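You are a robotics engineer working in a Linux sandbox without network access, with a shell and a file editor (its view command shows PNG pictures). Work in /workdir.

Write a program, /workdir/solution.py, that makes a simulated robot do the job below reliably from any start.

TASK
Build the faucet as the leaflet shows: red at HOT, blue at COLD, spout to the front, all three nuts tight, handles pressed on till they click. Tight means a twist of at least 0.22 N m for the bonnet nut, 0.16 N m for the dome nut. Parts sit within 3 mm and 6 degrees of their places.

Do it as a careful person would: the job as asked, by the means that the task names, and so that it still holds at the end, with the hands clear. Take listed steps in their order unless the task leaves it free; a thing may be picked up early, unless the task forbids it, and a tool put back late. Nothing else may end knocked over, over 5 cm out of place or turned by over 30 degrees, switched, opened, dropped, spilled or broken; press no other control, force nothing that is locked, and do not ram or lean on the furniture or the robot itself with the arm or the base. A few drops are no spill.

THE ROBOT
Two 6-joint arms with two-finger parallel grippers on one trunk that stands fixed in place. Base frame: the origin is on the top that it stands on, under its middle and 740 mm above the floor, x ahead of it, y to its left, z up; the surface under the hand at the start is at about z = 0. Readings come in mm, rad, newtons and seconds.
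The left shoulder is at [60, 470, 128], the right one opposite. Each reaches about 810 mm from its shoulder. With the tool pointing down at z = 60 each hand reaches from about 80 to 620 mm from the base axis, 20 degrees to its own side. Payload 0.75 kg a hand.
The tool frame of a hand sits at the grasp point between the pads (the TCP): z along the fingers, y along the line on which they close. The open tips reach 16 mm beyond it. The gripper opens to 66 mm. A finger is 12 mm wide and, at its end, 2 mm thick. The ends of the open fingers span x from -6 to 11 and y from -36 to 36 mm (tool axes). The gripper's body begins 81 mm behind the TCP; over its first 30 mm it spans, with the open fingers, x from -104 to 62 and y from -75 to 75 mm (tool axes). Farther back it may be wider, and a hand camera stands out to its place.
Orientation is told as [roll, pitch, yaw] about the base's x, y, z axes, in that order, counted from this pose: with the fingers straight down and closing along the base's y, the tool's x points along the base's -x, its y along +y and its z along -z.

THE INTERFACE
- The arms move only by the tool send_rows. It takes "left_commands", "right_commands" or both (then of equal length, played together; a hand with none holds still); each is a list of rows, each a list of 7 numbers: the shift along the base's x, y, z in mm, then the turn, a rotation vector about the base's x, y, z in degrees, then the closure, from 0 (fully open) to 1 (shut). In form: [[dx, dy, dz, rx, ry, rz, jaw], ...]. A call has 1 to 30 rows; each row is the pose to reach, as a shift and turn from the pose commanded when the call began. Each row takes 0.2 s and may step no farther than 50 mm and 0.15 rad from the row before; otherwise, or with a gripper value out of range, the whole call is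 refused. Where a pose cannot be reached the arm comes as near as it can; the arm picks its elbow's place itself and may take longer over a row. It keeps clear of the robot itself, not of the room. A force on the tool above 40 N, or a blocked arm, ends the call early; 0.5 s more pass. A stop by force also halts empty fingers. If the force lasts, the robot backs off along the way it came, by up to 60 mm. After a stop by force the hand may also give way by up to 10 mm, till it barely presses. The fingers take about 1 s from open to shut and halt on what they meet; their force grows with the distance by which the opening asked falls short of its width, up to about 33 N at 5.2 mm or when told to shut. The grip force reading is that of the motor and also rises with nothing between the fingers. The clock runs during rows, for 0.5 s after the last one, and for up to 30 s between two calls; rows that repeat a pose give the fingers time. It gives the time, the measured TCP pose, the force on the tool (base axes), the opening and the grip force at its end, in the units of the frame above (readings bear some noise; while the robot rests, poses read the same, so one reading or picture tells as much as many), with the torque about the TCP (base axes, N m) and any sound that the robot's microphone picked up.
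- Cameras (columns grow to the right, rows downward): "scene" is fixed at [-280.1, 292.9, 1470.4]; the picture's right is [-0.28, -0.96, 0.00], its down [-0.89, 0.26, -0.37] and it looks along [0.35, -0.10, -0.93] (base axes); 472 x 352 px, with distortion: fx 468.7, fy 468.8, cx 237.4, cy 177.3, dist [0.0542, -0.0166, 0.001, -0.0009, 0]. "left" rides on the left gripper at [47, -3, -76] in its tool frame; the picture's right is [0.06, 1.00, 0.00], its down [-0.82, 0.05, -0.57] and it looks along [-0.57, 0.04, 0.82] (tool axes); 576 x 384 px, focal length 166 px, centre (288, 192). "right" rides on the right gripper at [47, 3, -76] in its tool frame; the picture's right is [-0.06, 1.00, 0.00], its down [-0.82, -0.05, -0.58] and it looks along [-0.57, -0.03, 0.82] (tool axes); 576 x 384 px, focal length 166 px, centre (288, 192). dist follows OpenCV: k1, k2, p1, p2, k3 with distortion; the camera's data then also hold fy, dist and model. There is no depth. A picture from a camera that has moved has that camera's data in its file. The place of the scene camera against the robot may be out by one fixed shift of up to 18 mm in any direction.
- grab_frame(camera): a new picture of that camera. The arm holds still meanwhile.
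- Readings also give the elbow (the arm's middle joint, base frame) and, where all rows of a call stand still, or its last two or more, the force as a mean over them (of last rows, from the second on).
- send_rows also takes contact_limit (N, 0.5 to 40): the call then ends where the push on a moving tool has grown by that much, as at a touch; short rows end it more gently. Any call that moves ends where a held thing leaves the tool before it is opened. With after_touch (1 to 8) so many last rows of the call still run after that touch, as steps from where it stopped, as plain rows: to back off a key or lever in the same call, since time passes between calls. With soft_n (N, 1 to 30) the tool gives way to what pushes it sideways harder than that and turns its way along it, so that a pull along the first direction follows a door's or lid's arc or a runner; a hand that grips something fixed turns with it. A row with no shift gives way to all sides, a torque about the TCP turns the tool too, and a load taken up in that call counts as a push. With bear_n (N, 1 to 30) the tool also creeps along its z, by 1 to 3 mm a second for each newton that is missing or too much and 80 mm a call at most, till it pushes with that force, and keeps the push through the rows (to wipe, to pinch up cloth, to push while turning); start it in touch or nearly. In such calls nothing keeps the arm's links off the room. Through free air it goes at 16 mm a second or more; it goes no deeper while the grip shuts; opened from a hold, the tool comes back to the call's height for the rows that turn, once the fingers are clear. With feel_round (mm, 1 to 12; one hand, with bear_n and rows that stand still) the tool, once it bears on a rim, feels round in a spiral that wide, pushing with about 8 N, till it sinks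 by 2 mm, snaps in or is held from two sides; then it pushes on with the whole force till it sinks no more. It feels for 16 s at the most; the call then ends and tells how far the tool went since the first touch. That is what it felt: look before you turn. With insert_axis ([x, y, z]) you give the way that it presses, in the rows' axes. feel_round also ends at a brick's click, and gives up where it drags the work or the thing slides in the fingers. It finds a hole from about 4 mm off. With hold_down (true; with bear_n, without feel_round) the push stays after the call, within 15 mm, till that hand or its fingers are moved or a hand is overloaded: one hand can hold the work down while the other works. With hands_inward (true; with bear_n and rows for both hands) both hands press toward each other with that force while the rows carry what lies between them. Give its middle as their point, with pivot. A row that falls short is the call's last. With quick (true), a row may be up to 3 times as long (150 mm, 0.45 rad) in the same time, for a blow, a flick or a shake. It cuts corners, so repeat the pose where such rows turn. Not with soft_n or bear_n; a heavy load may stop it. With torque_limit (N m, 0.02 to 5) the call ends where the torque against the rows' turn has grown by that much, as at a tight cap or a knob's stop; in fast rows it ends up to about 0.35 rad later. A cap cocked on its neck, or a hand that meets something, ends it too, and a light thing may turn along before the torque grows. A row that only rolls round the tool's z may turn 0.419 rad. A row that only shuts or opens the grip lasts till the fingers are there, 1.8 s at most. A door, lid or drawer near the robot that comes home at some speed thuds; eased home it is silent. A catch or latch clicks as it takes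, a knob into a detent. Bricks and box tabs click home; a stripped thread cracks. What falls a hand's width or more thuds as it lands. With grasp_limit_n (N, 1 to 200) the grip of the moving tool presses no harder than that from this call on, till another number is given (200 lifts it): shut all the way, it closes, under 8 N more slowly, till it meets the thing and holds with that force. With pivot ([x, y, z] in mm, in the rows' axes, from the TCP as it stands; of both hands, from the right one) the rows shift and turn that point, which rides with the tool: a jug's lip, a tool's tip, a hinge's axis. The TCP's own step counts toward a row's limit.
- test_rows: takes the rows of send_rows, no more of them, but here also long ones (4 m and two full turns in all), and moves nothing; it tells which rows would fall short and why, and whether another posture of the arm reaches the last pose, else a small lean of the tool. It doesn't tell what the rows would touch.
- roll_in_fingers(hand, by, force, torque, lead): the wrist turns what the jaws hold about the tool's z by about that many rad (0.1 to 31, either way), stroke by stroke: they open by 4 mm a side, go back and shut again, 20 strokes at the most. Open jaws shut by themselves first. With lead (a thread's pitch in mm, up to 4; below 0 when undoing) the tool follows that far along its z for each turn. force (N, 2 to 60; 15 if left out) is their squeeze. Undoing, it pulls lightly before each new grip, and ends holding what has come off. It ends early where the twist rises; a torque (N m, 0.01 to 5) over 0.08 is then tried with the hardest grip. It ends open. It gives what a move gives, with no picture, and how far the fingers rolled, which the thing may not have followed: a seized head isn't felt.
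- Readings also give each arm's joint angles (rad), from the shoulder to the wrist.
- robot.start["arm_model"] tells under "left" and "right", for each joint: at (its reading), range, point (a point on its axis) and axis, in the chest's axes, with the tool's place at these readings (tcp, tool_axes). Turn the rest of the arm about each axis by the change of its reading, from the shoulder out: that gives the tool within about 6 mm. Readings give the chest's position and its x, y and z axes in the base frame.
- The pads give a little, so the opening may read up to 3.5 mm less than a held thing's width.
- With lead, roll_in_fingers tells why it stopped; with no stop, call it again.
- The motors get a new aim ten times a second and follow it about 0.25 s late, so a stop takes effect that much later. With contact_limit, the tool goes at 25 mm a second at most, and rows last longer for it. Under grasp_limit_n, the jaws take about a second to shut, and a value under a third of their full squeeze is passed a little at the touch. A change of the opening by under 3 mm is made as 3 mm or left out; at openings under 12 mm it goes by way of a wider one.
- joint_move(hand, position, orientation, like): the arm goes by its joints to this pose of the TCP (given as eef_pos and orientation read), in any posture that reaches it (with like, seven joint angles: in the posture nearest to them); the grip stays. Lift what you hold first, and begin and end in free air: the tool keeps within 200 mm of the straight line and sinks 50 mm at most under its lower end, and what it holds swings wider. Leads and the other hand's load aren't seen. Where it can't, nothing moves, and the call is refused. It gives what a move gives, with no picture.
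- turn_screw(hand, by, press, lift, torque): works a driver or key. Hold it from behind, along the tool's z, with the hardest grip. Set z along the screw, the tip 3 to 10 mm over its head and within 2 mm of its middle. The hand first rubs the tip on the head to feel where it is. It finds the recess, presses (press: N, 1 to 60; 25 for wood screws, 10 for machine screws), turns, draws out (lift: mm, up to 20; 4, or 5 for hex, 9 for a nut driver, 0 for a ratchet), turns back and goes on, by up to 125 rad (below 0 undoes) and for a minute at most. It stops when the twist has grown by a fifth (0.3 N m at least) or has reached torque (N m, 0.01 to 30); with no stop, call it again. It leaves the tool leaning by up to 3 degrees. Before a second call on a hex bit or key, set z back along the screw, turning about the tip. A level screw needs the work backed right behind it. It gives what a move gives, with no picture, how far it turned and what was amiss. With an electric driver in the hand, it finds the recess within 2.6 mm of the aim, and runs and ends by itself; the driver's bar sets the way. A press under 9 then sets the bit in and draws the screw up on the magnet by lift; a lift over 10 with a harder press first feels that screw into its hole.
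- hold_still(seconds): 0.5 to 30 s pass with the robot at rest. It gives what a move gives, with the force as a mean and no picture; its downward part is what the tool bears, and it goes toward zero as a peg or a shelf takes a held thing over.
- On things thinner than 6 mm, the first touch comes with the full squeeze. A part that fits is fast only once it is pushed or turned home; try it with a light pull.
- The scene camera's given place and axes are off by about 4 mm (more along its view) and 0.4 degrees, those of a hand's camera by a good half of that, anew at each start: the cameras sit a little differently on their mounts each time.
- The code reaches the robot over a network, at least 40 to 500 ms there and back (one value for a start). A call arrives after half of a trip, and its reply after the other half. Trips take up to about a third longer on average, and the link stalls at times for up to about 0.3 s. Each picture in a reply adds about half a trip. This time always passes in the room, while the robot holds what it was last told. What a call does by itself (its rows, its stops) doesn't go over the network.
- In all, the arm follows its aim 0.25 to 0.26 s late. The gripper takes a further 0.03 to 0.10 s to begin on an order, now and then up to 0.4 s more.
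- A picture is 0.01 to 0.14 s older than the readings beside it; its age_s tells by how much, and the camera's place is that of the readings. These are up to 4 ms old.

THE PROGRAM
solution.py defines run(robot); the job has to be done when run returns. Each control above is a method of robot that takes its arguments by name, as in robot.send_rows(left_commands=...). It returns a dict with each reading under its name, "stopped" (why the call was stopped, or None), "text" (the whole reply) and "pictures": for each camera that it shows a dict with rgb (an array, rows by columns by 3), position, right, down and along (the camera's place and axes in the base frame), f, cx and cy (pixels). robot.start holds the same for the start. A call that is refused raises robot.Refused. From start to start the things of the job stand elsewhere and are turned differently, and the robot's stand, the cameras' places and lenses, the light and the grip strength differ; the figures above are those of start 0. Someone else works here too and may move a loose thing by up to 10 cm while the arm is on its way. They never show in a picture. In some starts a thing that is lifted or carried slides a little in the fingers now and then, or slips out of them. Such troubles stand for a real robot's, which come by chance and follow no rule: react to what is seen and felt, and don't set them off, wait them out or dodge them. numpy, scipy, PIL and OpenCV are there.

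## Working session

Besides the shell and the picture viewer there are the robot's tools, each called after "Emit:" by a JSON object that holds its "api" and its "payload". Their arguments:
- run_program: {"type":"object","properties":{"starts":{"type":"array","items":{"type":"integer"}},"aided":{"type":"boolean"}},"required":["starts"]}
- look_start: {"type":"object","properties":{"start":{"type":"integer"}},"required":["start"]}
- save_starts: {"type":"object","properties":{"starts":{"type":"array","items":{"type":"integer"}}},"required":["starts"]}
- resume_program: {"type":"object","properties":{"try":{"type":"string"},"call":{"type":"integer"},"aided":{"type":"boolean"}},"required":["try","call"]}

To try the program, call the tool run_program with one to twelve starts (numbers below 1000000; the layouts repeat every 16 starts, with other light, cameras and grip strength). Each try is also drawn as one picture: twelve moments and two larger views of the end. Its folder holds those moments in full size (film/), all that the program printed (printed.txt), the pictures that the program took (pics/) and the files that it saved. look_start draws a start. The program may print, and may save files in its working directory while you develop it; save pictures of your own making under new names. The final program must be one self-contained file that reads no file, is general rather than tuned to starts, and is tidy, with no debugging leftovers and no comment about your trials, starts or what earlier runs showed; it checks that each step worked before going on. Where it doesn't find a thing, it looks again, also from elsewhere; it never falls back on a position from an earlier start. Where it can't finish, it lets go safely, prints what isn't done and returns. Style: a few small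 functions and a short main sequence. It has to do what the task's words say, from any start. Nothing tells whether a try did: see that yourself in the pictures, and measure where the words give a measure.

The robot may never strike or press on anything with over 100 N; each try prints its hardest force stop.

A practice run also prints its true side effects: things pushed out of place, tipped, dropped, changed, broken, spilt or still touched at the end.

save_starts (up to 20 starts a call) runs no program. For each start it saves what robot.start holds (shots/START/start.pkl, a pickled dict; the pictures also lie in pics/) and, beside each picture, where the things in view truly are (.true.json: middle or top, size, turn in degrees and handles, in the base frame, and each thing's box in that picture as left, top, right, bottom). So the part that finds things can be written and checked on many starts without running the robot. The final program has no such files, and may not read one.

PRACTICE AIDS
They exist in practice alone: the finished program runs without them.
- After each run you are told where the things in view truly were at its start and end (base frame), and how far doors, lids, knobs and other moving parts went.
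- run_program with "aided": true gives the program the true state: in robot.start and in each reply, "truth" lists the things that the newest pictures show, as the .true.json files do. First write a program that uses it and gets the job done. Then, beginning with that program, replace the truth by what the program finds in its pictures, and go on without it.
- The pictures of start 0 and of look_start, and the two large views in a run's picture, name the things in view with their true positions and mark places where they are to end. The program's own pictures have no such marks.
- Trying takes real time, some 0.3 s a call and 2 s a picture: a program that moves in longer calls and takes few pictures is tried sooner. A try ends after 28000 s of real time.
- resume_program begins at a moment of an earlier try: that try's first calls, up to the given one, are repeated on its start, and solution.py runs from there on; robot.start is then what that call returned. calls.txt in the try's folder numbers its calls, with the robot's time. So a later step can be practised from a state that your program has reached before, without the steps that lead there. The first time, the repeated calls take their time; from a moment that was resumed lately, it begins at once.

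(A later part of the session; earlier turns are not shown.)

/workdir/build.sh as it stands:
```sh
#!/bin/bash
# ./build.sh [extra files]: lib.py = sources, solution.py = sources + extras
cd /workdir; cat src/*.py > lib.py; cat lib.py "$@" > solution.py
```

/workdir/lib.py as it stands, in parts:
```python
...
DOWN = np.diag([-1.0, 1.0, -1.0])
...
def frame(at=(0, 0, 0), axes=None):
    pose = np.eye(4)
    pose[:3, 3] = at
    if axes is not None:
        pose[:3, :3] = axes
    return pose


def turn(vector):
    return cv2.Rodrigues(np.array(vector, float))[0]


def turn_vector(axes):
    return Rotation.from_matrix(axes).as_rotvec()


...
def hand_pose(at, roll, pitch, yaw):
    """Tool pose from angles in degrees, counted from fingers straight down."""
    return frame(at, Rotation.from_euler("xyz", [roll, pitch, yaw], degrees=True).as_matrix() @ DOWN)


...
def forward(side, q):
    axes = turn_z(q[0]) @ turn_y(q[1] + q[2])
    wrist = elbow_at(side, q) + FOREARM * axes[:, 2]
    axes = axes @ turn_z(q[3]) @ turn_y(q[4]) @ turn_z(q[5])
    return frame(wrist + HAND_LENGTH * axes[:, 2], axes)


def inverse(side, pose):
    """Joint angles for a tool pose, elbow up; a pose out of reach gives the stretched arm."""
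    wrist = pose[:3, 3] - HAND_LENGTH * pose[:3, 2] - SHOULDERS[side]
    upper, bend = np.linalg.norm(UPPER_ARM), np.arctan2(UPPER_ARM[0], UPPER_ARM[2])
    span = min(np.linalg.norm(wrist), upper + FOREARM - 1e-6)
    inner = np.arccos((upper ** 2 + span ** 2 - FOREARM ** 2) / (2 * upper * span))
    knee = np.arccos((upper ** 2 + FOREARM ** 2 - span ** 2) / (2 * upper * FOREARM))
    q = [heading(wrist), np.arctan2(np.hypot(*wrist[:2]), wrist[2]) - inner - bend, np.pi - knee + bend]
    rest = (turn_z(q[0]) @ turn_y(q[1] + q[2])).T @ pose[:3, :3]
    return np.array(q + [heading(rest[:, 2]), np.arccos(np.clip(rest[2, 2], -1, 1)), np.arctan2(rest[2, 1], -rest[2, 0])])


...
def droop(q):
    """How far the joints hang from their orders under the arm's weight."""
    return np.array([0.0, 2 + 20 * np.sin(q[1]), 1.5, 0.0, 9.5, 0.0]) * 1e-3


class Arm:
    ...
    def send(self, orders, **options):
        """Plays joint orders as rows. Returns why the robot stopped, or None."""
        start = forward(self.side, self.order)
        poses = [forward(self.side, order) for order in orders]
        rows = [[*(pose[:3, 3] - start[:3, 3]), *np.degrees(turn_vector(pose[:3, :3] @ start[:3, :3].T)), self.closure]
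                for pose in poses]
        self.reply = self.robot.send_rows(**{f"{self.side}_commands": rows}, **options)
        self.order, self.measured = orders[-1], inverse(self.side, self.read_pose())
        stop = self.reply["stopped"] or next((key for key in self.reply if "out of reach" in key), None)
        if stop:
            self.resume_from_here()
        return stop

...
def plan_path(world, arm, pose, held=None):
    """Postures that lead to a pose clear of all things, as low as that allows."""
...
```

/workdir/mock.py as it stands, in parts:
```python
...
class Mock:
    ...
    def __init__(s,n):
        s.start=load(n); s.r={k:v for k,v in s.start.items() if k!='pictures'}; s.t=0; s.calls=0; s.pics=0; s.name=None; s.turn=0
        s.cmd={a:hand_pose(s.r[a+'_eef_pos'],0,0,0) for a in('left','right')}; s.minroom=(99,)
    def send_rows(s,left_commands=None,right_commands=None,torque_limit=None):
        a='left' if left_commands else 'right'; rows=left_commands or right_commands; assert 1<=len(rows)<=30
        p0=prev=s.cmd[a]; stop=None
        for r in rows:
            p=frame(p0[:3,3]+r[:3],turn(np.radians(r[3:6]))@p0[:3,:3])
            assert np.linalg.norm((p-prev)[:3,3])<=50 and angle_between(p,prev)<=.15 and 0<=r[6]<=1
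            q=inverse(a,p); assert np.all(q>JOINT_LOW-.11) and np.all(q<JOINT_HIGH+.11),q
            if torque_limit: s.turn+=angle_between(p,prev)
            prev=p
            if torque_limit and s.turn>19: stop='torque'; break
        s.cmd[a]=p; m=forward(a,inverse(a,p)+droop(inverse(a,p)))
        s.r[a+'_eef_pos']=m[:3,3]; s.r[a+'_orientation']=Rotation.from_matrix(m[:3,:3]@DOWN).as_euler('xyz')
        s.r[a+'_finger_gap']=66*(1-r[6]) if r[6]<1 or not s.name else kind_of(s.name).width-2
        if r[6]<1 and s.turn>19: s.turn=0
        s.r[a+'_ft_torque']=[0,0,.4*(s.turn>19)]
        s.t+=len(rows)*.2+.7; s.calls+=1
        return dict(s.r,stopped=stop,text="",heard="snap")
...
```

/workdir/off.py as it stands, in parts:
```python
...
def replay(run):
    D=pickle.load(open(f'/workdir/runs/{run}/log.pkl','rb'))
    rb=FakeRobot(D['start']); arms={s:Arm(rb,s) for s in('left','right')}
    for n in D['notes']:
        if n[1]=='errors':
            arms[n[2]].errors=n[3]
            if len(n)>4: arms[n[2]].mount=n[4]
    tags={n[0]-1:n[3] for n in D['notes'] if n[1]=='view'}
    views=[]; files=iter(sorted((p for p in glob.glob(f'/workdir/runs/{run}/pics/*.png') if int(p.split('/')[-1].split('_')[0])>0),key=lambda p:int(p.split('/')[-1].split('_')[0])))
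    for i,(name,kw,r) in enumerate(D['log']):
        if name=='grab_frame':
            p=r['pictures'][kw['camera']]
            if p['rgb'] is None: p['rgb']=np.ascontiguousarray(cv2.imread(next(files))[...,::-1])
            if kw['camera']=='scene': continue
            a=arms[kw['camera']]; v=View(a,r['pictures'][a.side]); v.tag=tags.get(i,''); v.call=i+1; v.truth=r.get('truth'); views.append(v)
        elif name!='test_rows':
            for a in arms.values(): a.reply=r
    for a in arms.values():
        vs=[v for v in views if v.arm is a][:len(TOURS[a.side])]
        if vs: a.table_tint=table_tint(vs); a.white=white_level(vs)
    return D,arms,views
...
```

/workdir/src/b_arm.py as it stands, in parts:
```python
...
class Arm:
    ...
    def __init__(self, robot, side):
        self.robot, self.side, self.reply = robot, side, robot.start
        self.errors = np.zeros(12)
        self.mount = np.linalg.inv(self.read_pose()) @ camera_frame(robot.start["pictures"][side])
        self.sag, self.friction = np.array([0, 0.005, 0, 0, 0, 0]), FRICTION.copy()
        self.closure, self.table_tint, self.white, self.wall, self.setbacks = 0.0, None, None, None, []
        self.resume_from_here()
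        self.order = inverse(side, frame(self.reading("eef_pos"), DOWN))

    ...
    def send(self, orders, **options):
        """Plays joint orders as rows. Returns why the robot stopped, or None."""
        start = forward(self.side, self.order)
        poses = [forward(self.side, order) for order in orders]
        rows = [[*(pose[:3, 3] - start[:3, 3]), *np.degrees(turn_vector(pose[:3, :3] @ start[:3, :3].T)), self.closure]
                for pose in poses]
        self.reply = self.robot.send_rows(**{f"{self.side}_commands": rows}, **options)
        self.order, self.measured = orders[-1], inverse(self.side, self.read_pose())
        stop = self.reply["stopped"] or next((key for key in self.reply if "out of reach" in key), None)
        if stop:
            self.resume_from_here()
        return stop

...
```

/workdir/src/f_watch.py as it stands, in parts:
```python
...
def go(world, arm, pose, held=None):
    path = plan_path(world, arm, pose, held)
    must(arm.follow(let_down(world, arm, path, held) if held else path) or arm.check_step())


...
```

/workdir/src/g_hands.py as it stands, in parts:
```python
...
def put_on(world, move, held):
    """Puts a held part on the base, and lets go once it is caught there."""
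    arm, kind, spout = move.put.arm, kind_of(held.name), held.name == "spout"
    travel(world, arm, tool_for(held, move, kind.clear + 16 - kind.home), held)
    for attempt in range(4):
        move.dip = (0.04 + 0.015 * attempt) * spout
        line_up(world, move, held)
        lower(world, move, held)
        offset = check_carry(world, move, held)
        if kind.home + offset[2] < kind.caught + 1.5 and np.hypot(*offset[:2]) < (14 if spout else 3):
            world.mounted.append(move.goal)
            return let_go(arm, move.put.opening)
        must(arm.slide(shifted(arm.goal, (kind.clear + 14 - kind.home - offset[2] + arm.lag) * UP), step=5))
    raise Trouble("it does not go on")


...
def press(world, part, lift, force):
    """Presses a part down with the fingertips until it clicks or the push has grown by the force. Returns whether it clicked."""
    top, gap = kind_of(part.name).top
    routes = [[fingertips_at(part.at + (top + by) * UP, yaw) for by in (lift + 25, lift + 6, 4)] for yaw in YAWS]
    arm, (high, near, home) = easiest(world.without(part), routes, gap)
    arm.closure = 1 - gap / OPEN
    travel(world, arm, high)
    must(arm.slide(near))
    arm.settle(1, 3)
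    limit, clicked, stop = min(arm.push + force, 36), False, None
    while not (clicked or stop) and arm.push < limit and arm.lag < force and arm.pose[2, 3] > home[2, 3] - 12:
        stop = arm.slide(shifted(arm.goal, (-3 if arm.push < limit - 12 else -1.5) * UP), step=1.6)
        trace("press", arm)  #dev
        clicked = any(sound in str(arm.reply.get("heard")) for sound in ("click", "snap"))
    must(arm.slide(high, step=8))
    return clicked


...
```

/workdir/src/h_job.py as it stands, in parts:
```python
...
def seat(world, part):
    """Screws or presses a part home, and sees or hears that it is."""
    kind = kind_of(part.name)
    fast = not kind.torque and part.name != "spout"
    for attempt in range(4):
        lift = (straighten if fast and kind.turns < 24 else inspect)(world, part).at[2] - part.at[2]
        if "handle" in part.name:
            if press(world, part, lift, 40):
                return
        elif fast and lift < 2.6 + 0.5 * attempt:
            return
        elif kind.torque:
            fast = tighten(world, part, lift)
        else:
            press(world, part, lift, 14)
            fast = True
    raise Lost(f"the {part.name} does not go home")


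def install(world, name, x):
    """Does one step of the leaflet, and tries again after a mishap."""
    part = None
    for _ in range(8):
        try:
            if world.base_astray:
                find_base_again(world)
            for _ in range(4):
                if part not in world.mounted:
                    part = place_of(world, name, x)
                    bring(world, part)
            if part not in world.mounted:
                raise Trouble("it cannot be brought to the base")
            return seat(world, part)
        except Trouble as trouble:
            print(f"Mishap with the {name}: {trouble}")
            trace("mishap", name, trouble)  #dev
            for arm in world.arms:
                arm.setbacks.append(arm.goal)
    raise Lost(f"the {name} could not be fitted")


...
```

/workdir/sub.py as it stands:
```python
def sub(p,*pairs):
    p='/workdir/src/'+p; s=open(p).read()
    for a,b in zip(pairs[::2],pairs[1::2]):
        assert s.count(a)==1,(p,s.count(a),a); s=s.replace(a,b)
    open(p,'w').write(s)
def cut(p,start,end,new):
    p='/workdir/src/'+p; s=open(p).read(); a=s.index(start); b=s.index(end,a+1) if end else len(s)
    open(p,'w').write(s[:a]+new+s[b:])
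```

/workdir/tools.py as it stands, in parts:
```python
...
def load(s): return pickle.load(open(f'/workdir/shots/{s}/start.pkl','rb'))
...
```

```bash
cd /workdir && cat > /tmp/c.py <<'EOF'
import pickle,sys,numpy as np
from lib import *
np.set_printoptions(precision=1,suppress=True,linewidth=220)
run=sys.argv[1].replace('_','_start'); a,b=int(sys.argv[2]),int(sys.argv[3]); every=int(sys.argv[4]) if len(sys.argv)>4 else 1
D=pickle.load(open(f'/workdir/runs/{run}/log.pkl','rb'))
rp=lambda r,s:hand_pose(r[s+'_eef_pos'],*np.degrees(r[s+'_orientation']))
cmd={s:frame(D['start'][s+'_eef_pos'],DOWN) for s in('left','right')}
acc=[]
for i,(n,kw,r) in enumerate(D['log'],1):
    if n!='send_rows': continue
    side='left' if 'left_commands' in kw else 'right'
    row=np.array(kw[side+'_commands'])[-1]; c=cmd[side]
    cmd[side]=frame(c[:3,3]+row[:3],turn(np.radians(row[3:6]))@c[:3,:3])
    m=rp(r,side); qm,qc=inverse(side,m),inverse(side,cmd[side])
    stop=r['stopped'] or next((k for k in r if 'out of reach' in k),None)
    e=forward(side,qm-droop(qm))
    if a<=i<=b and side=='left' and (i%every==0 or stop):
        print(i,side,len(kw[side+'_commands']),'pos',m[:3,3],'m-c',(e-cmd[side])[:3,3],'rot tool',1e3*turn_vector(cmd[side][:3,:3].T@e[:3,:3]),'rot base',1e3*turn_vector(e[:3,:3]@cmd[side][:3,:3].T),'q',np.round(qm,2).tolist(),(stop or '')[:60])
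    if stop: cmd[side]=e
EOF
./py /tmp/c.py 025_96 1 456 7| cut -c1-230; echo; ./py /tmp/c.py 025_111 300 452 5 | cut -c1-230
```

```text
14 left 28 pos [210.3 131.4 233.1] m-c [ 1.7 -2.6 -4.4] rot tool [13.5 14.4 -4.8] rot base [17.   8.8  6.7] q [-1.21, -0.05, 1.62, 0.11, 1.44, 0.67] 
21 left 18 pos [330.8 450.2 250.8] m-c [ 3.4 -1.1 -1.9] rot tool [-10.3   2.6   7.1] rot base [ 2.1 10.3 -7.4] q [-0.04, -0.38, 1.88, -0.04, 1.5, -1.26] 
42 left 9 pos [212.2 435.4  91.6] m-c [0.8 0.2 1.8] rot tool [-1.4  2.7 -2.2] rot base [2.4 2.3 1.7] q [-0.19, -0.38, 2.45, -0.03, 1.33, 0.02] 
49 left 6 pos [199.4 439.7  75.9] m-c [-2.2 -0.1 -1.8] rot tool [-1.7 12.9  2.3] rot base [ 3.4 12.4 -2.9] q [-0.18, -0.39, 2.52, -0.02, 1.28, 0.02] 
56 left 2 pos [120.6 100.8 127.6] m-c [-1.   1.3 -8. ] rot tool [-15.6  10.   -8.6] rot base [20.1  1.1  3.5] q [-1.29, 0.22, 1.65, -0.23, 1.48, -0.77] 
70 left 3 pos [120.4 100.5 118.2] m-c [-0.1 -0.6  4.5] rot tool [  2.3 -11.7   6.4] rot base [-8.8 -8.8 -5.3] q [-1.3, 0.21, 1.69, -0.21, 1.41, -0.78] 
77 left 6 pos [130.4  94.8 158.5] m-c [-0.7 -0.2 -7.8] rot tool [-11.2  11.5  -2.7] rot base [15.4  5.1 -0.6] q [-1.28, 0.2, 1.56, -0.21, 1.55, -0.78] 
84 left 3 pos [265.6 232.4  49.1] m-c [ 1.6 -0.1  4.7] rot tool [ 7.4 -6.6  2.5] rot base [-8.5 -5.2 -2.2] q [-0.83, 0.05, 2.15, -0.05, 0.96, -0.62] 
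91 left 4 pos [116.  305.3 119.1] m-c [-0.5 -0.9  2.3] rot tool [0.2 2.9 7.8] rot base [ 2.3  1.2 -7.9] q [-1.2, -0.55, 2.44, -0.04, 1.27, 0.06] 
98 left 3 pos [116.4 305.5 100.9] m-c [ 0.  -1.1  2.8] rot tool [-1.1 -2.6  1.3] rot base [-2.1 -1.9 -1.2] q [-1.2, -0.53, 2.5, -0.04, 1.19, 0.06] 
105 left 15 pos [144.7  -4.4  77.2] m-c [-0.9  2.3  4.2] rot tool [-0.7 -4.6  4.4] rot base [-4.7 -1.2 -4.2] q [-1.38, 0.49, 1.37, -0.04, 1.28, 0.14] 
112 left 2 pos [145.7  -3.4  24.2] m-c [ 1.1 -1.5  7.6] rot tool [ -1.5 -14.8  -1.2] rot base [-14.6  -2.5   1.7] q [-1.38, 0.57, 1.44, -0.04, 1.15, 0.14] 
119 left 6 pos [119.3 101.6 112.8] m-c [-0.7 -1.5  4.9] rot tool [6.1 4.1 8. ] rot base [-5.6 -5.1 -7.7] q [-1.39, 0.13, 1.81, -0.04, 1.23, -2.74] 
126 left 2 pos [120.  100.8 115.9] m-c [-1.6  2.  -6.6] rot tool [ -8.8 -24.9   1.8] rot base [26.1  3.5 -2.9] q [-1.39, 0.12, 1.81, -0.05, 1.22, -2.74] 
133 left 3 pos [120.6 102.2 100.8] m-c [ 1.5 -1.6  5. ] rot tool [ 3.6  4.2 -2. ] rot base [-4.8 -2.6  2.2] q [-1.39, 0.14, 1.83, -0.04, 1.19, -2.74] 
140 left 5 pos [ 95.7  59.6 158.9] m-c [1.3 1.  1.6] rot tool [ 1.4 -3.7 -5.5] rot base [ 2.9 -2.9  5.4] q [-1.46, 0.21, 1.53, -0.04, 1.42, -2.57] 
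147 left 22 pos [120.  103.2  88.5] m-c [ 0.1  0.7 -2.4] rot tool [-1.7 10.  -3.7] rot base [10.3  0.7  3.3] q [-1.39, 0.15, 1.86, -0.04, 1.15, -0.04] 
154 left 2 pos [118.8 100.8  91.9] m-c [ 0.1  1.7 -6.4] rot tool [ -7.  -24.5  -7.2] rot base [25.1  5.7  6.2] q [-1.39, 0.14, 1.85, -0.04, 1.15, -2.89] 
161 left 30 pos [119.2 103.3  88.7] m-c [ 0.2  0.7 -2.5] rot tool [ 5.4 -5.3 -9.5] rot base [7.5 2.6 9.2] q [-1.39, 0.15, 1.86, -0.05, 1.14, 2.22] 
168 left 2 pos [118.6 103.9  88.9] m-c [ 0.3  2.2 -3.1] rot tool [-5.5 -7.5 -4.3] rot base [8. 5. 4.] q [-1.39, 0.15, 1.87, -0.05, 1.15, -2.88] 
175 left 2 pos [118.8 103.1  90.5] m-c [-0.2  0.9 -1. ] rot tool [  5.2 -10.4  -1.2] rot base [11.6  0.9  0.8] q [-1.39, 0.14, 1.86, -0.04, 1.15, 2.8] 
182 left 30 pos [118.  103.2  90.8] m-c [-1.2  1.1 -0.6] rot tool [ -9.3   0.1 -13.6] rot base [ 9.8  0.5 13.2] q [-1.39, 0.14, 1.86, -0.04, 1.15, -1.41] 
183 left 30 pos [118.8 103.9  90.5] m-c [-0.4  1.8 -0.9] rot tool [  3.1  10.4 -33.9] rot base [11.2  4.7 33.5] q [-1.39, 0.14, 1.86, -0.04, 1.15, 0.06] stopped in row 30 (left hand): the torque grew by the amount
189 left 2 pos [119.  102.1  90.5] m-c [-0.5  0.8 -0.9] rot tool [ 1.3 10.8 -2.4] rot base [10.6  2.6  2. ] q [-1.39, 0.14, 1.86, -0.05, 1.14, 0.08] 
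231 left 3 pos [116.  304.8 102.5] m-c [-0.4 -0.5  2.5] rot tool [ 0.8 -0.8 -4.7] rot base [-0.8  0.5  4.7] q [-1.2, -0.53, 2.49, -0.04, 1.19, 0.08] 
238 left 2 pos [117.2 304.1  89.7] m-c [-0.9  0.7 -1.1] rot tool [ 1.4  9.4 -2.1] rot base [8.6 4.2 1.7] q [-1.19, -0.5, 2.52, -0.04, 1.14, 0.08] 
252 left 22 pos [116.  304.   88.5] m-c [-0.4  0.3 -0.6] rot tool [-1.6 11.9  1. ] rot base [11.4  3.5 -1.4] q [-1.2, -0.5, 2.53, -0.04, 1.13, -0.04] 
259 left 30 pos [114.2 306.   86.6] m-c [-1.7  1.  -2.9] rot tool [  1.9  14.7 -17.1] rot base [13.4  7.6 16.5] q [-1.21, -0.51, 2.54, -0.04, 1.13, -0.03] 
273 left 2 pos [114.8 308.4  88.1] m-c [-0.8  0.6 -0.5] rot tool [  3.9 -11.7  -2.6] rot base [11.5  4.8  2.1] q [-1.2, -0.52, 2.54, -0.04, 1.14, 2.81] 
280 left 30 pos [115.7 308.   88.5] m-c [-0.1  0.5 -0.6] rot tool [ -7.8  -0.8 -15.2] rot base [ 8.3  1.1 14.9] q [-1.2, -0.52, 2.54, -0.04, 1.13, -1.41] 
281 left 30 pos [115.5 307.8  88.3] m-c [-0.3  0.4 -0.8] rot tool [  -2.4    5.5 -660.5] rot base [ 28.2   8.9 659.9] q [-1.2, -0.52, 2.54, -0.04, 1.13, -0.56] stopped in row 19 (left hand): the torque grew by the amount
287 left 2 pos [116.7 307.4  88.3] m-c [-0.3  0.2 -0.5] rot tool [-3.3  9.4 -8.1] rot base [8.4 5.9 7.7] q [-1.19, -0.52, 2.54, -0.05, 1.13, -0.56] 
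294 left 4 pos [364.9 167.7  52.3] m-c [ 2.  -1.5  5.8] rot tool [-6.1 -3.7 -9. ] rot base [-6.6 -1.8  9.2] q [-0.76, 0.37, 1.67, -0.04, 1.11, 1.54] 
301 left 6 pos [363.  167.9  59.5] m-c [-1.2  2.4 -9.1] rot tool [ 27.9  -3.1 -15. ] rot base [16.3 23.6 13.9] q [-0.77, 0.36, 1.66, -0.04, 1.15, 1.53] 
315 left 2 pos [117.5 106.   88.6] m-c [-0.3  1.2 -1.4] rot tool [-0.7 -8.8 -6. ] rot base [ 9.  -0.9  5.7] q [-1.39, 0.14, 1.88, -0.04, 1.14, -2.75] 
322 left 4 pos [279.3 125.9  51.3] m-c [ 1.2 -1.3  5.6] rot tool [13.3 -4.8 -8.7] rot base [-10.8  -8.6   9.2] q [-0.99, 0.3, 1.77, -0.04, 1.07, -1.3] 
329 left 23 pos [114.2 305.9 153.3] m-c [ 1.7 -2.   0.1] rot tool [  7.3   1.8 -13.9] rot base [ 0.3  7.7 13.8] q [-1.18, -0.6, 2.36, -0.06, 1.39, 0.08] 
336 left 3 pos [115.3 307.9  95.3] m-c [ 0.4 -1.   2.3] rot tool [ 8.7 -0.5 -6. ] rot base [-2.9  8.1  6.1] q [-1.19, -0.53, 2.52, -0.05, 1.17, 0.08] 
343 left 10 pos [140.1 348.7 152.5] m-c [ 1.3 -2.7  0.5] rot tool [ 14.9  -3.4 -11. ] rot base [ 4.1 15.  10.5] q [-0.92, -0.71, 2.42, -0.05, 1.44, 1.11] 
350 left 2 pos [229.2 486.4  41.4] m-c [0.  0.  2.1] rot tool [ 6.4 -3.2 -6.9] rot base [-6.8 -1.7  7. ] q [0.14, -0.4, 2.64, -0.04, 0.92, 0.35] 
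357 left 2 pos [116.5 205.6 148.6] m-c [-0.6 -1.9 -1.7] rot tool [  0.8 -18.5 -11.8] rot base [16.5 -8.8 11.5] q [-1.34, -0.25, 2.11, -0.03, 1.29, -2.44] 
364 left 3 pos [117.6 208.3 125.7] m-c [-0.5 -1.   3.3] rot tool [ 4.4 -5.  -6.4] rot base [ 2.7 -6.2  6.2] q [-1.33, -0.22, 2.16, -0.04, 1.22, -2.42] 
371 left 4 pos [118.1 208.1  87.8] m-c [-0.4 -1.6  3.1] rot tool [  8.7  -1.4 -11.6] rot base [-2.2 -8.4 11.7] q [-1.33, -0.17, 2.25, -0.04, 1.08, -2.42] 
378 left 27 pos [349.2 597.5  74.4] m-c [ 1.  -0.8  4.1] rot tool [  3.8 -12.8  -4.5] rot base [ -7.3 -12.1   1. ] q [0.3, -0.1, 2.25, 0.24, 0.84, 0.41] 
385 left 4 pos [355.3 610.8  25.8] m-c [ 2.  -1.6  4.1] rot tool [  5.5 -12.7 -10.5] rot base [ -9.6 -12.9   6.7] q [0.34, 0.04, 2.28, 0.29, 0.66, 0.38] 
392 left 4 pos [358.9  88.2  36.8] m-c [-0.7 -2.4  5.6] rot tool [  8.5 -12.  -12.4] rot base [-17.2  -0.1   8.8] q [-1.01, 0.54, 1.46, 0.27, 1.13, -0.1] 
406 left 3 pos [368.6  86.3  38.8] m-c [ 3.  -0.4  7.2] rot tool [ -5.2 -19.   -6. ] rot base [ -9.6 -10.4  15. ] q [-0.7, 0.7, 1.24, -0.51, 1.43, 0.52] 
413 left 11 pos [189.6 213.5 184.5] m-c [ 2.   0.4 -4.4] rot tool [ 27.6 -11.  -18.2] rot base [24.4 23.2  8.6] q [-0.78, -0.74, 2.71, -1.37, 0.49, -2.72] 
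420 left 2 pos [192.1 212.3 163.9] m-c [ 0.7  1.3 -2.1] rot tool [ 25.8  -8.8 -13.2] rot base [23.4 17.4  8.5] q [-0.77, -0.67, 2.77, -1.61, 0.49, -2.41] 
427 left 2 pos [191.  211.  166.9] m-c [ 1.4  0.8 -4.7] rot tool [ 34.3 -19.9 -20.7] rot base [33.2 29.5  5.5] q [-0.76, -0.67, 2.76, -1.6, 0.51, -2.42] 
434 left 3 pos [190.7 210.2 153.5] m-c [ 0.   1.1 -2.1] rot tool [ 28.4  -9.3 -13. ] rot base [26.  17.5  9. ] q [-0.79, -0.63, 2.79, -1.74, 0.48, -2.27] 
448 left 28 pos [ 77.7 166.9 161.3] m-c [-0.7 -0.8  2.7] rot tool [ 7.4 -3.3 -5.5] rot base [-0.3 -8.1  5.4] q [-1.44, -0.13, 1.95, -0.11, 1.36, -2.46] 
455 left 2 pos [116.1 208.2 152.7] m-c [-0.   1.5 -4.7] rot tool [-15.3  -9.1 -11.7] rot base [18.4  0.9 10.7] q [-1.32, -0.26, 2.1, -0.06, 1.31, -1.88] 

300 left 2 pos [323.2  62.4 134.8] m-c [ -2.5  -1.7 -13.1] rot tool [ 19.5 -16.  -12. ] rot base [21.9 12.9 11.7] q [-0.99, 0.47, 1.21, -0.01, 1.47, 2.31] 
305 left 2 pos [323.6  63.6  96.4] m-c [ 0.8 -5.4  7. ] rot tool [-23.7  24.6  -6.5] rot base [-27.1 -20.6   6.9] q [-0.99, 0.49, 1.31, -0.01, 1.35, 2.31] 
310 left 4 pos [321.6  64.   98.2] m-c [ 0.6 -1.1 -5.6] rot tool [10.9 -7.1 -8.8] rot base [11.3  5.6  9.3] q [-1.01, 0.45, 1.37, 0.04, 1.28, 2.28] 
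365 left 3 pos [248.3 390.4  38.6] m-c [-0.3 -2.5  2.7] rot tool [ -2.4   1.5 -13.7] rot base [ 2.6 -1.8 13.6] q [-0.39, -0.25, 2.53, -0.01, 0.9, 0.86] 
370 left 2 pos [252.2 390.5  32.6] m-c [ 0.1 -2.4  2.4] rot tool [-5.8 -4.7 -9.9] rot base [-2.5 -6.9  9.9] q [-0.38, -0.23, 2.54, -0.02, 0.85, 0.88] 
380 left 2 pos [219.8  55.6 130.8] m-c [-1.2 -3.6 -6.9] rot tool [-8.3  7.5 -8.8] rot base [9.4 6.4 8.5] q [-1.19, 0.32, 1.47, -0.02, 1.35, -1.04] 
385 left 3 pos [219.7  56.7 122.7] m-c [-1.4 -2.3  3.1] rot tool [ 5.7 -1.5 -9.9] rot base [-5.8 -0.4 10. ] q [-1.19, 0.33, 1.48, -0.02, 1.34, -1.04] 
390 left 4 pos [219.7  57.   99.3] m-c [-1.4 -2.2  3.3] rot tool [ 10.9  -2.8 -10.7] rot base [-11.1  -0.9  10.8] q [-1.19, 0.34, 1.54, -0.02, 1.26, -1.04] 
395 left 2 pos [220.7  57.1  84.2] m-c [-3.3 -0.9 -4.8] rot tool [-9.1  9.  -8.6] rot base [10.5  7.8  8.3] q [-1.19, 0.36, 1.56, -0.02, 1.22, -1.03] 
400 left 27 pos [318.4 554.4  73.5] m-c [-2.7 -1.7  1.8] rot tool [ -6.2   7.  -13.8] rot base [  3.3 -11.6  11.5] q [0.16, -0.02, 2.17, 0.22, 1.19, 2.4] 
405 left 2 pos [311.3 559.9  32.4] m-c [-5.2 -2.1  0.3] rot tool [ -2.2   4.7 -10.2] rot base [ 3.9 -6.4  8.6] q [0.19, 0.06, 2.24, 0.24, 1.04, 2.36] 
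410 left 8 pos [315.9 561.6  77.6] m-c [-3.2 -2.5 -7.7] rot tool [  8.4 -16.   -2.8] rot base [-4.9 16.3  6.7] q [0.19, -0.04, 2.17, 0.22, 1.19, 2.42] 
415 left 2 pos [162.9 174.9  39.9] m-c [-2.6 -1.7 -6.3] rot tool [ 4.6  9.9 -1.3] rot base [10.3 -3.7 -1.5] q [-1.21, 0.27, 1.92, -0.04, 1.31, 1.16] 
420 left 2 pos [163.5 174.4  29.3] m-c [-2.9  0.5 -2.9] rot tool [ 2.5  7.8 -8.8] rot base [ 8.5 -6.   6. ] q [-1.21, 0.3, 1.92, -0.04, 1.29, 1.16] 
435 left 8 pos [163.9 188.8  77.3] m-c [ -5.2   5.2 -11.7] rot tool [ 38.8  13.4 -16.1] rot base [37.8 22.   5.6] q [-1.0, -0.34, 2.76, -1.87, 0.35, -3.03] 
445 left 2 pos [156.  193.   41.8] m-c [-1.1  0.8 -2.7] rot tool [15.2 16.5 -5.9] rot base [21.1  1.3  9.6] q [-0.95, -0.16, 2.82, -2.21, 0.54, -2.55] 
450 left 2 pos [154.9 194.5  34.5] m-c [-4.5  5.6 -7.8] rot tool [ 36.4  14.3 -21.5] rot base [37.4 22.  10.3] q [-0.95, -0.12, 2.84, -2.27, 0.56, -2.48] 
```

```bash
cd /workdir && cat > /tmp/h.py <<'EOF'
import pickle,glob,collections
C=collections.Counter()
for f in sorted(glob.glob('runs/02[2-5]_*/log.pkl')):
    D=pickle.load(open(f,'rb'))
    for i,(n,kw,r) in enumerate(D['log'],1):
        for k in r:
            if not k.startswith(('left','right','chest')): C[n,k[:40]]+=1
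        if 'heard' in r: C['H',n,str(r['heard'])]+=1
for k,v in C.items(): print(k,v)
EOF
./py /tmp/h.py; for f in runs/02[2-5]_*/trace.txt; do awk -v f=$f '/heard/ {getline nx; split(nx,a," "); printf "%s ", a[2]}' $f; done | tr ' ' '\n' | sort | uniq -c
```

```text
('send_rows', 'stopped') 21459
('send_rows', 'text') 21459
('send_rows', 't') 21459
('send_rows', 'truth') 21459
('send_rows', 'pictures') 21459
('grab_frame', 'stopped') 5574
('grab_frame', 'text') 5574
('grab_frame', 'taken') 5574
('grab_frame', 'truth') 5574
('grab_frame', 'pictures') 5574
('send_rows', 'heard') 71
('H', 'send_rows', 'thud') 4
('send_rows', 'stopped in row 11 (left hand)') 13
('send_rows', 'stopped in row 10 (left hand)') 11
('send_rows', 'the left upper arm leant on something, u') 3
('send_rows', 'stopped in row 15 (left hand)') 7
('H', 'send_rows', 'snap') 67
('send_rows', 'stopped in row 5 (left hand)') 7
('send_rows', 'stopped in row 9 (left hand)') 13
('send_rows', 'stopped in row 13 (left hand)') 8
('send_rows', 'stopped in row 7 (left hand)') 6
('send_rows', 'stopped in row 4 (left hand)') 6
('send_rows', 'stopped in row 17 (left hand)') 4
('send_rows', 'stopped in row 8 (left hand)') 6
('send_rows', 'stopped in row 12 (left hand)') 6
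('send_rows', 'stopped in row 18 (left hand)') 2
('send_rows', 'stopped in row 14 (left hand)') 3
('send_rows', 'stopped in row 3 (left hand)') 3
('send_rows', 'stopped in row 29 (left hand)') 2
('send_rows', 'stopped in row 26 (right hand)') 1
('send_rows', 'stops so far') 301
('send_rows', 'hardest press of base, trunk or arm so f') 265
('send_rows', 'stopped in row 6 (left hand)') 5
('send_rows', 'stopped in row 6 (right hand)') 2
('send_rows', 'stopped in row 16 (left hand)') 5
('send_rows', 'stopped in row 30 (left hand)') 8
('send_rows', 'stopped in row 21 (right hand)') 1
('send_rows', 'stopped in row 24 (left hand)') 2
('send_rows', 'stopped in row 22 (left hand)') 1
('send_rows', 'stopped in row 22 (right hand)') 1
('send_rows', 'stopped in row 27 (left hand)') 1
('send_rows', 'stopped in row 21 (left hand)') 1
('send_rows', 'stopped in row 2 (left hand)') 1
('send_rows', 'stopped in row 25 (right hand)') 1
('send_rows', 'stopped in row 19 (left hand)') 1
      1 bonnet
      1 dome
      1 hot
      1 lower:
      1 mishap:
     66 press:
```

```bash
cd /workdir && cat > /tmp/e2.py <<'EOF'
import sys; sys.path.insert(0,'/workdir')
from sub import *
sub('b_arm.py','''        self.closure, self.table_tint, self.white, self.wall, self.setbacks = 0.0, None, None, None, []
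''','''        self.closure, self.clicked, self.setbacks = 0.0, False, []
        self.table_tint = self.white = self.wall = None
''','''        stop = self.reply["stopped"] or next(''','''        self.clicked |= any(sound in str(self.reply.get("heard")) for sound in ("click", "snap"))
        stop = self.reply["stopped"] or next(''')
sub('f_watch.py','''    path = plan_path(world, arm, pose, held)
''','''    path = plan_path(world, arm, pose, held)
    arm.sag = np.clip(arm.sag, -0.015, 0.015)  # a larger sag holds only for the posture in which it was learnt
''')
sub('g_hands.py','''        if kind.home + offset[2] < kind.caught + 1.5 and np.hypot(*offset[:2]) < (14 if spout else 3):
''','''        if arm.clicked or (kind.home + offset[2] < kind.caught + 1.5 and np.hypot(*offset[:2]) < (14 if spout else 3)):
''','''    limit, clicked, stop = min(arm.push + force, 36), False, None
    while not (clicked or stop) and''','''    limit, stop = min(arm.push + force, 36), None
    while not (arm.clicked or stop) and''','''        clicked = any(sound in str(arm.reply.get("heard")) for sound in ("click", "snap"))
''','','''    return clicked
''','''    return arm.clicked
''')
sub('h_job.py','''            if press(world, part, lift, 40):
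''','''            if any(arm.clicked for arm in world.arms) or press(world, part, lift, 40):
''','''    part = None
    for _ in range(8):
''','''    part = None
    for arm in world.arms:
        arm.clicked = False
    for _ in range(8):
''')
EOF
python3 /tmp/e2.py; cat moved.py | head -30; ./py moved.py 025_start112 2>&1 | head -40
```

```text
"""moved.py run name: when did a thing move (from truth of pictures)"""
import pickle,sys,numpy as np,glob
for run in sys.argv[2:]:
  for d in sorted(glob.glob('runs/'+run.replace('_','_start'))):
    D=pickle.load(open(d+'/log.pkl','rb')); last={}; out=[]
    for i,(n,kw,r) in enumerate(D['log']):
        for t in r.get('truth') or []:
            if sys.argv[1] in t['name']:
                c=np.array(t['centre']); key=min(last,key=lambda k:np.linalg.norm(last[k][0]-c),default=None)
                if key is None or ('cup' in t['name'] and np.linalg.norm(last[key][0]-c)>60): last[len(last)]=(c,i); continue
                if np.linalg.norm(last[key][0]-c)>2.5: out.append(f"#{last[key][1]+1}-{i+1} {(c-last[key][0])[:2]}")
                last[key]=(c,i)
    print(d,*out)
```

```bash
cd /workdir && ./py moved.py 'faucet base' '025_*' 2>&1 | cut -c1-300; grep -h 'move:' runs/025_start112/trace.txt | cut -c1-120
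```

```text
runs/025_start100
runs/025_start103
runs/025_start105
runs/025_start107
runs/025_start110 #310-311 [-3. -1.]
runs/025_start111
runs/025_start112
runs/025_start114
runs/025_start127
runs/025_start96
runs/025_start97
runs/025_start98
#40 move: hot cartridge left cost 6.3 at [203.3 443.2  38.4] to [117.7  99.1  60. ] tilts 15 15 cpu 77
#69 move: cold cartridge left cost 3.7 at [267.7 228.2  39. ] to [120.9 302.   61.2] tilts 0 0 cpu 82
#96 move: bonnet nut left cost 4.7 at [142.2  -7.5  21.3] to [118.3  98.5  66.5] tilts 0 0 cpu 86
#188 move: bonnet nut right cost 7.5 at [ 335.  -153.3   21.1] to [240.   0.  -0.] tilts 0 0 cpu 98
#208 move: bonnet nut left cost 4.9 at [239.6   0.5  21. ] to [120.7 303.2  66.6] tilts 0 0 cpu 100
#301 move: bell cover left cost 4.3 at [363.2 163.6  24.8] to [114.1 102.7  61.8] tilts 0 0 cpu 105
#327 move: bell cover left cost 4.3 at [279.3 121.8  25.1] to [115.4 306.2  60.8] tilts 0 0 cpu 110
#352 move: bearing ring left cost 4.5 at [233.3 489.9  33.9] to [114.2 203.9  67.3] tilts 0 0 cpu 114
#384 move: spout left cost 9.9 at [366.6 608.3  26.1] to [393.9   8.   19.5] tilts 16 16 cpu 137
#408 move: spout left cost 19.1 at [359.2  83.4  27.3] to [114.4 204.6  70.9] tilts 29 63 cpu 165
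#477 move: dome nut right cost 11.5 at [527.5 -43.4  22.2] to [240.   0.  -0.] tilts 30 30 cpu 187
#501 move: dome nut left cost 5.1 at [241.2  -0.1  20.5] to [114.5 204.4 114.6] tilts 0 0 cpu 189
#635 move: hot handle right cost 10.0 at [ 448.1 -137.9   22.3] to [103.5 112.6  92.1] tilts 15 15 cpu 195
```

```bash
cd /workdir && cat > /tmp/bs.py <<'EOF'
import pickle,glob,numpy as np,sys
np.set_printoptions(precision=0,suppress=True)
for f in sorted(glob.glob('runs/02[1-9]_*/log.pkl'),key=lambda f:int(f.split('start')[1].split('/')[0])%16):
    D=pickle.load(open(f,'rb'))
    T=[t for n,kw,r in D['log'] for t in r.get('truth') or [] if t['name']=='faucet base']
    if not T: continue
    s=int(f.split('start')[1].split('/')[0])
    d=np.array(T[-1]['centre'])-T[0]['centre']
    print(f'{s%16}:{np.linalg.norm(d):.0f}/{(T[-1]["yaw"]-T[0]["yaw"]+180)%360-180:.0f}',end=' ')
EOF
./py /tmp/bs.py
```

```text
0:4/0 0:7/0 0:4/1 0:4/0 0:18/-2 0:5/1 1:5/1 1:5/1 2:3/-1 2:9/-1 2:2/0 2:5/-2 3:0/0 3:5/0 3:10/-1 4:9/0 4:4/0 4:2/0 5:0/0 5:4/1 6:27/3 6:31/3 6:28/3 7:16/-1 7:16/-1 7:6/1 8:0/0 8:21/11 8:4/0 9:4/0 9:6/-1 9:7/0 9:5/0 10:5/0 10:2/3 10:3/0 11:3/0 11:5/-1 11:3/0 12:0/0 12:4/-2 13:6/0 13:4/-1 14:5/-1 14:7/0 14:5/-1 14:11/-2 15:1/3 15:3/2 15:4/3 15:3/1 15:1/2 
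```

```bash
cd /workdir && ./build.sh rec.py && ./py mock.py 5 2>&1 | tail -3
```

```text
drag The faucet is built.
5 sim 871 calls 393 pics 110 cpu 30
```

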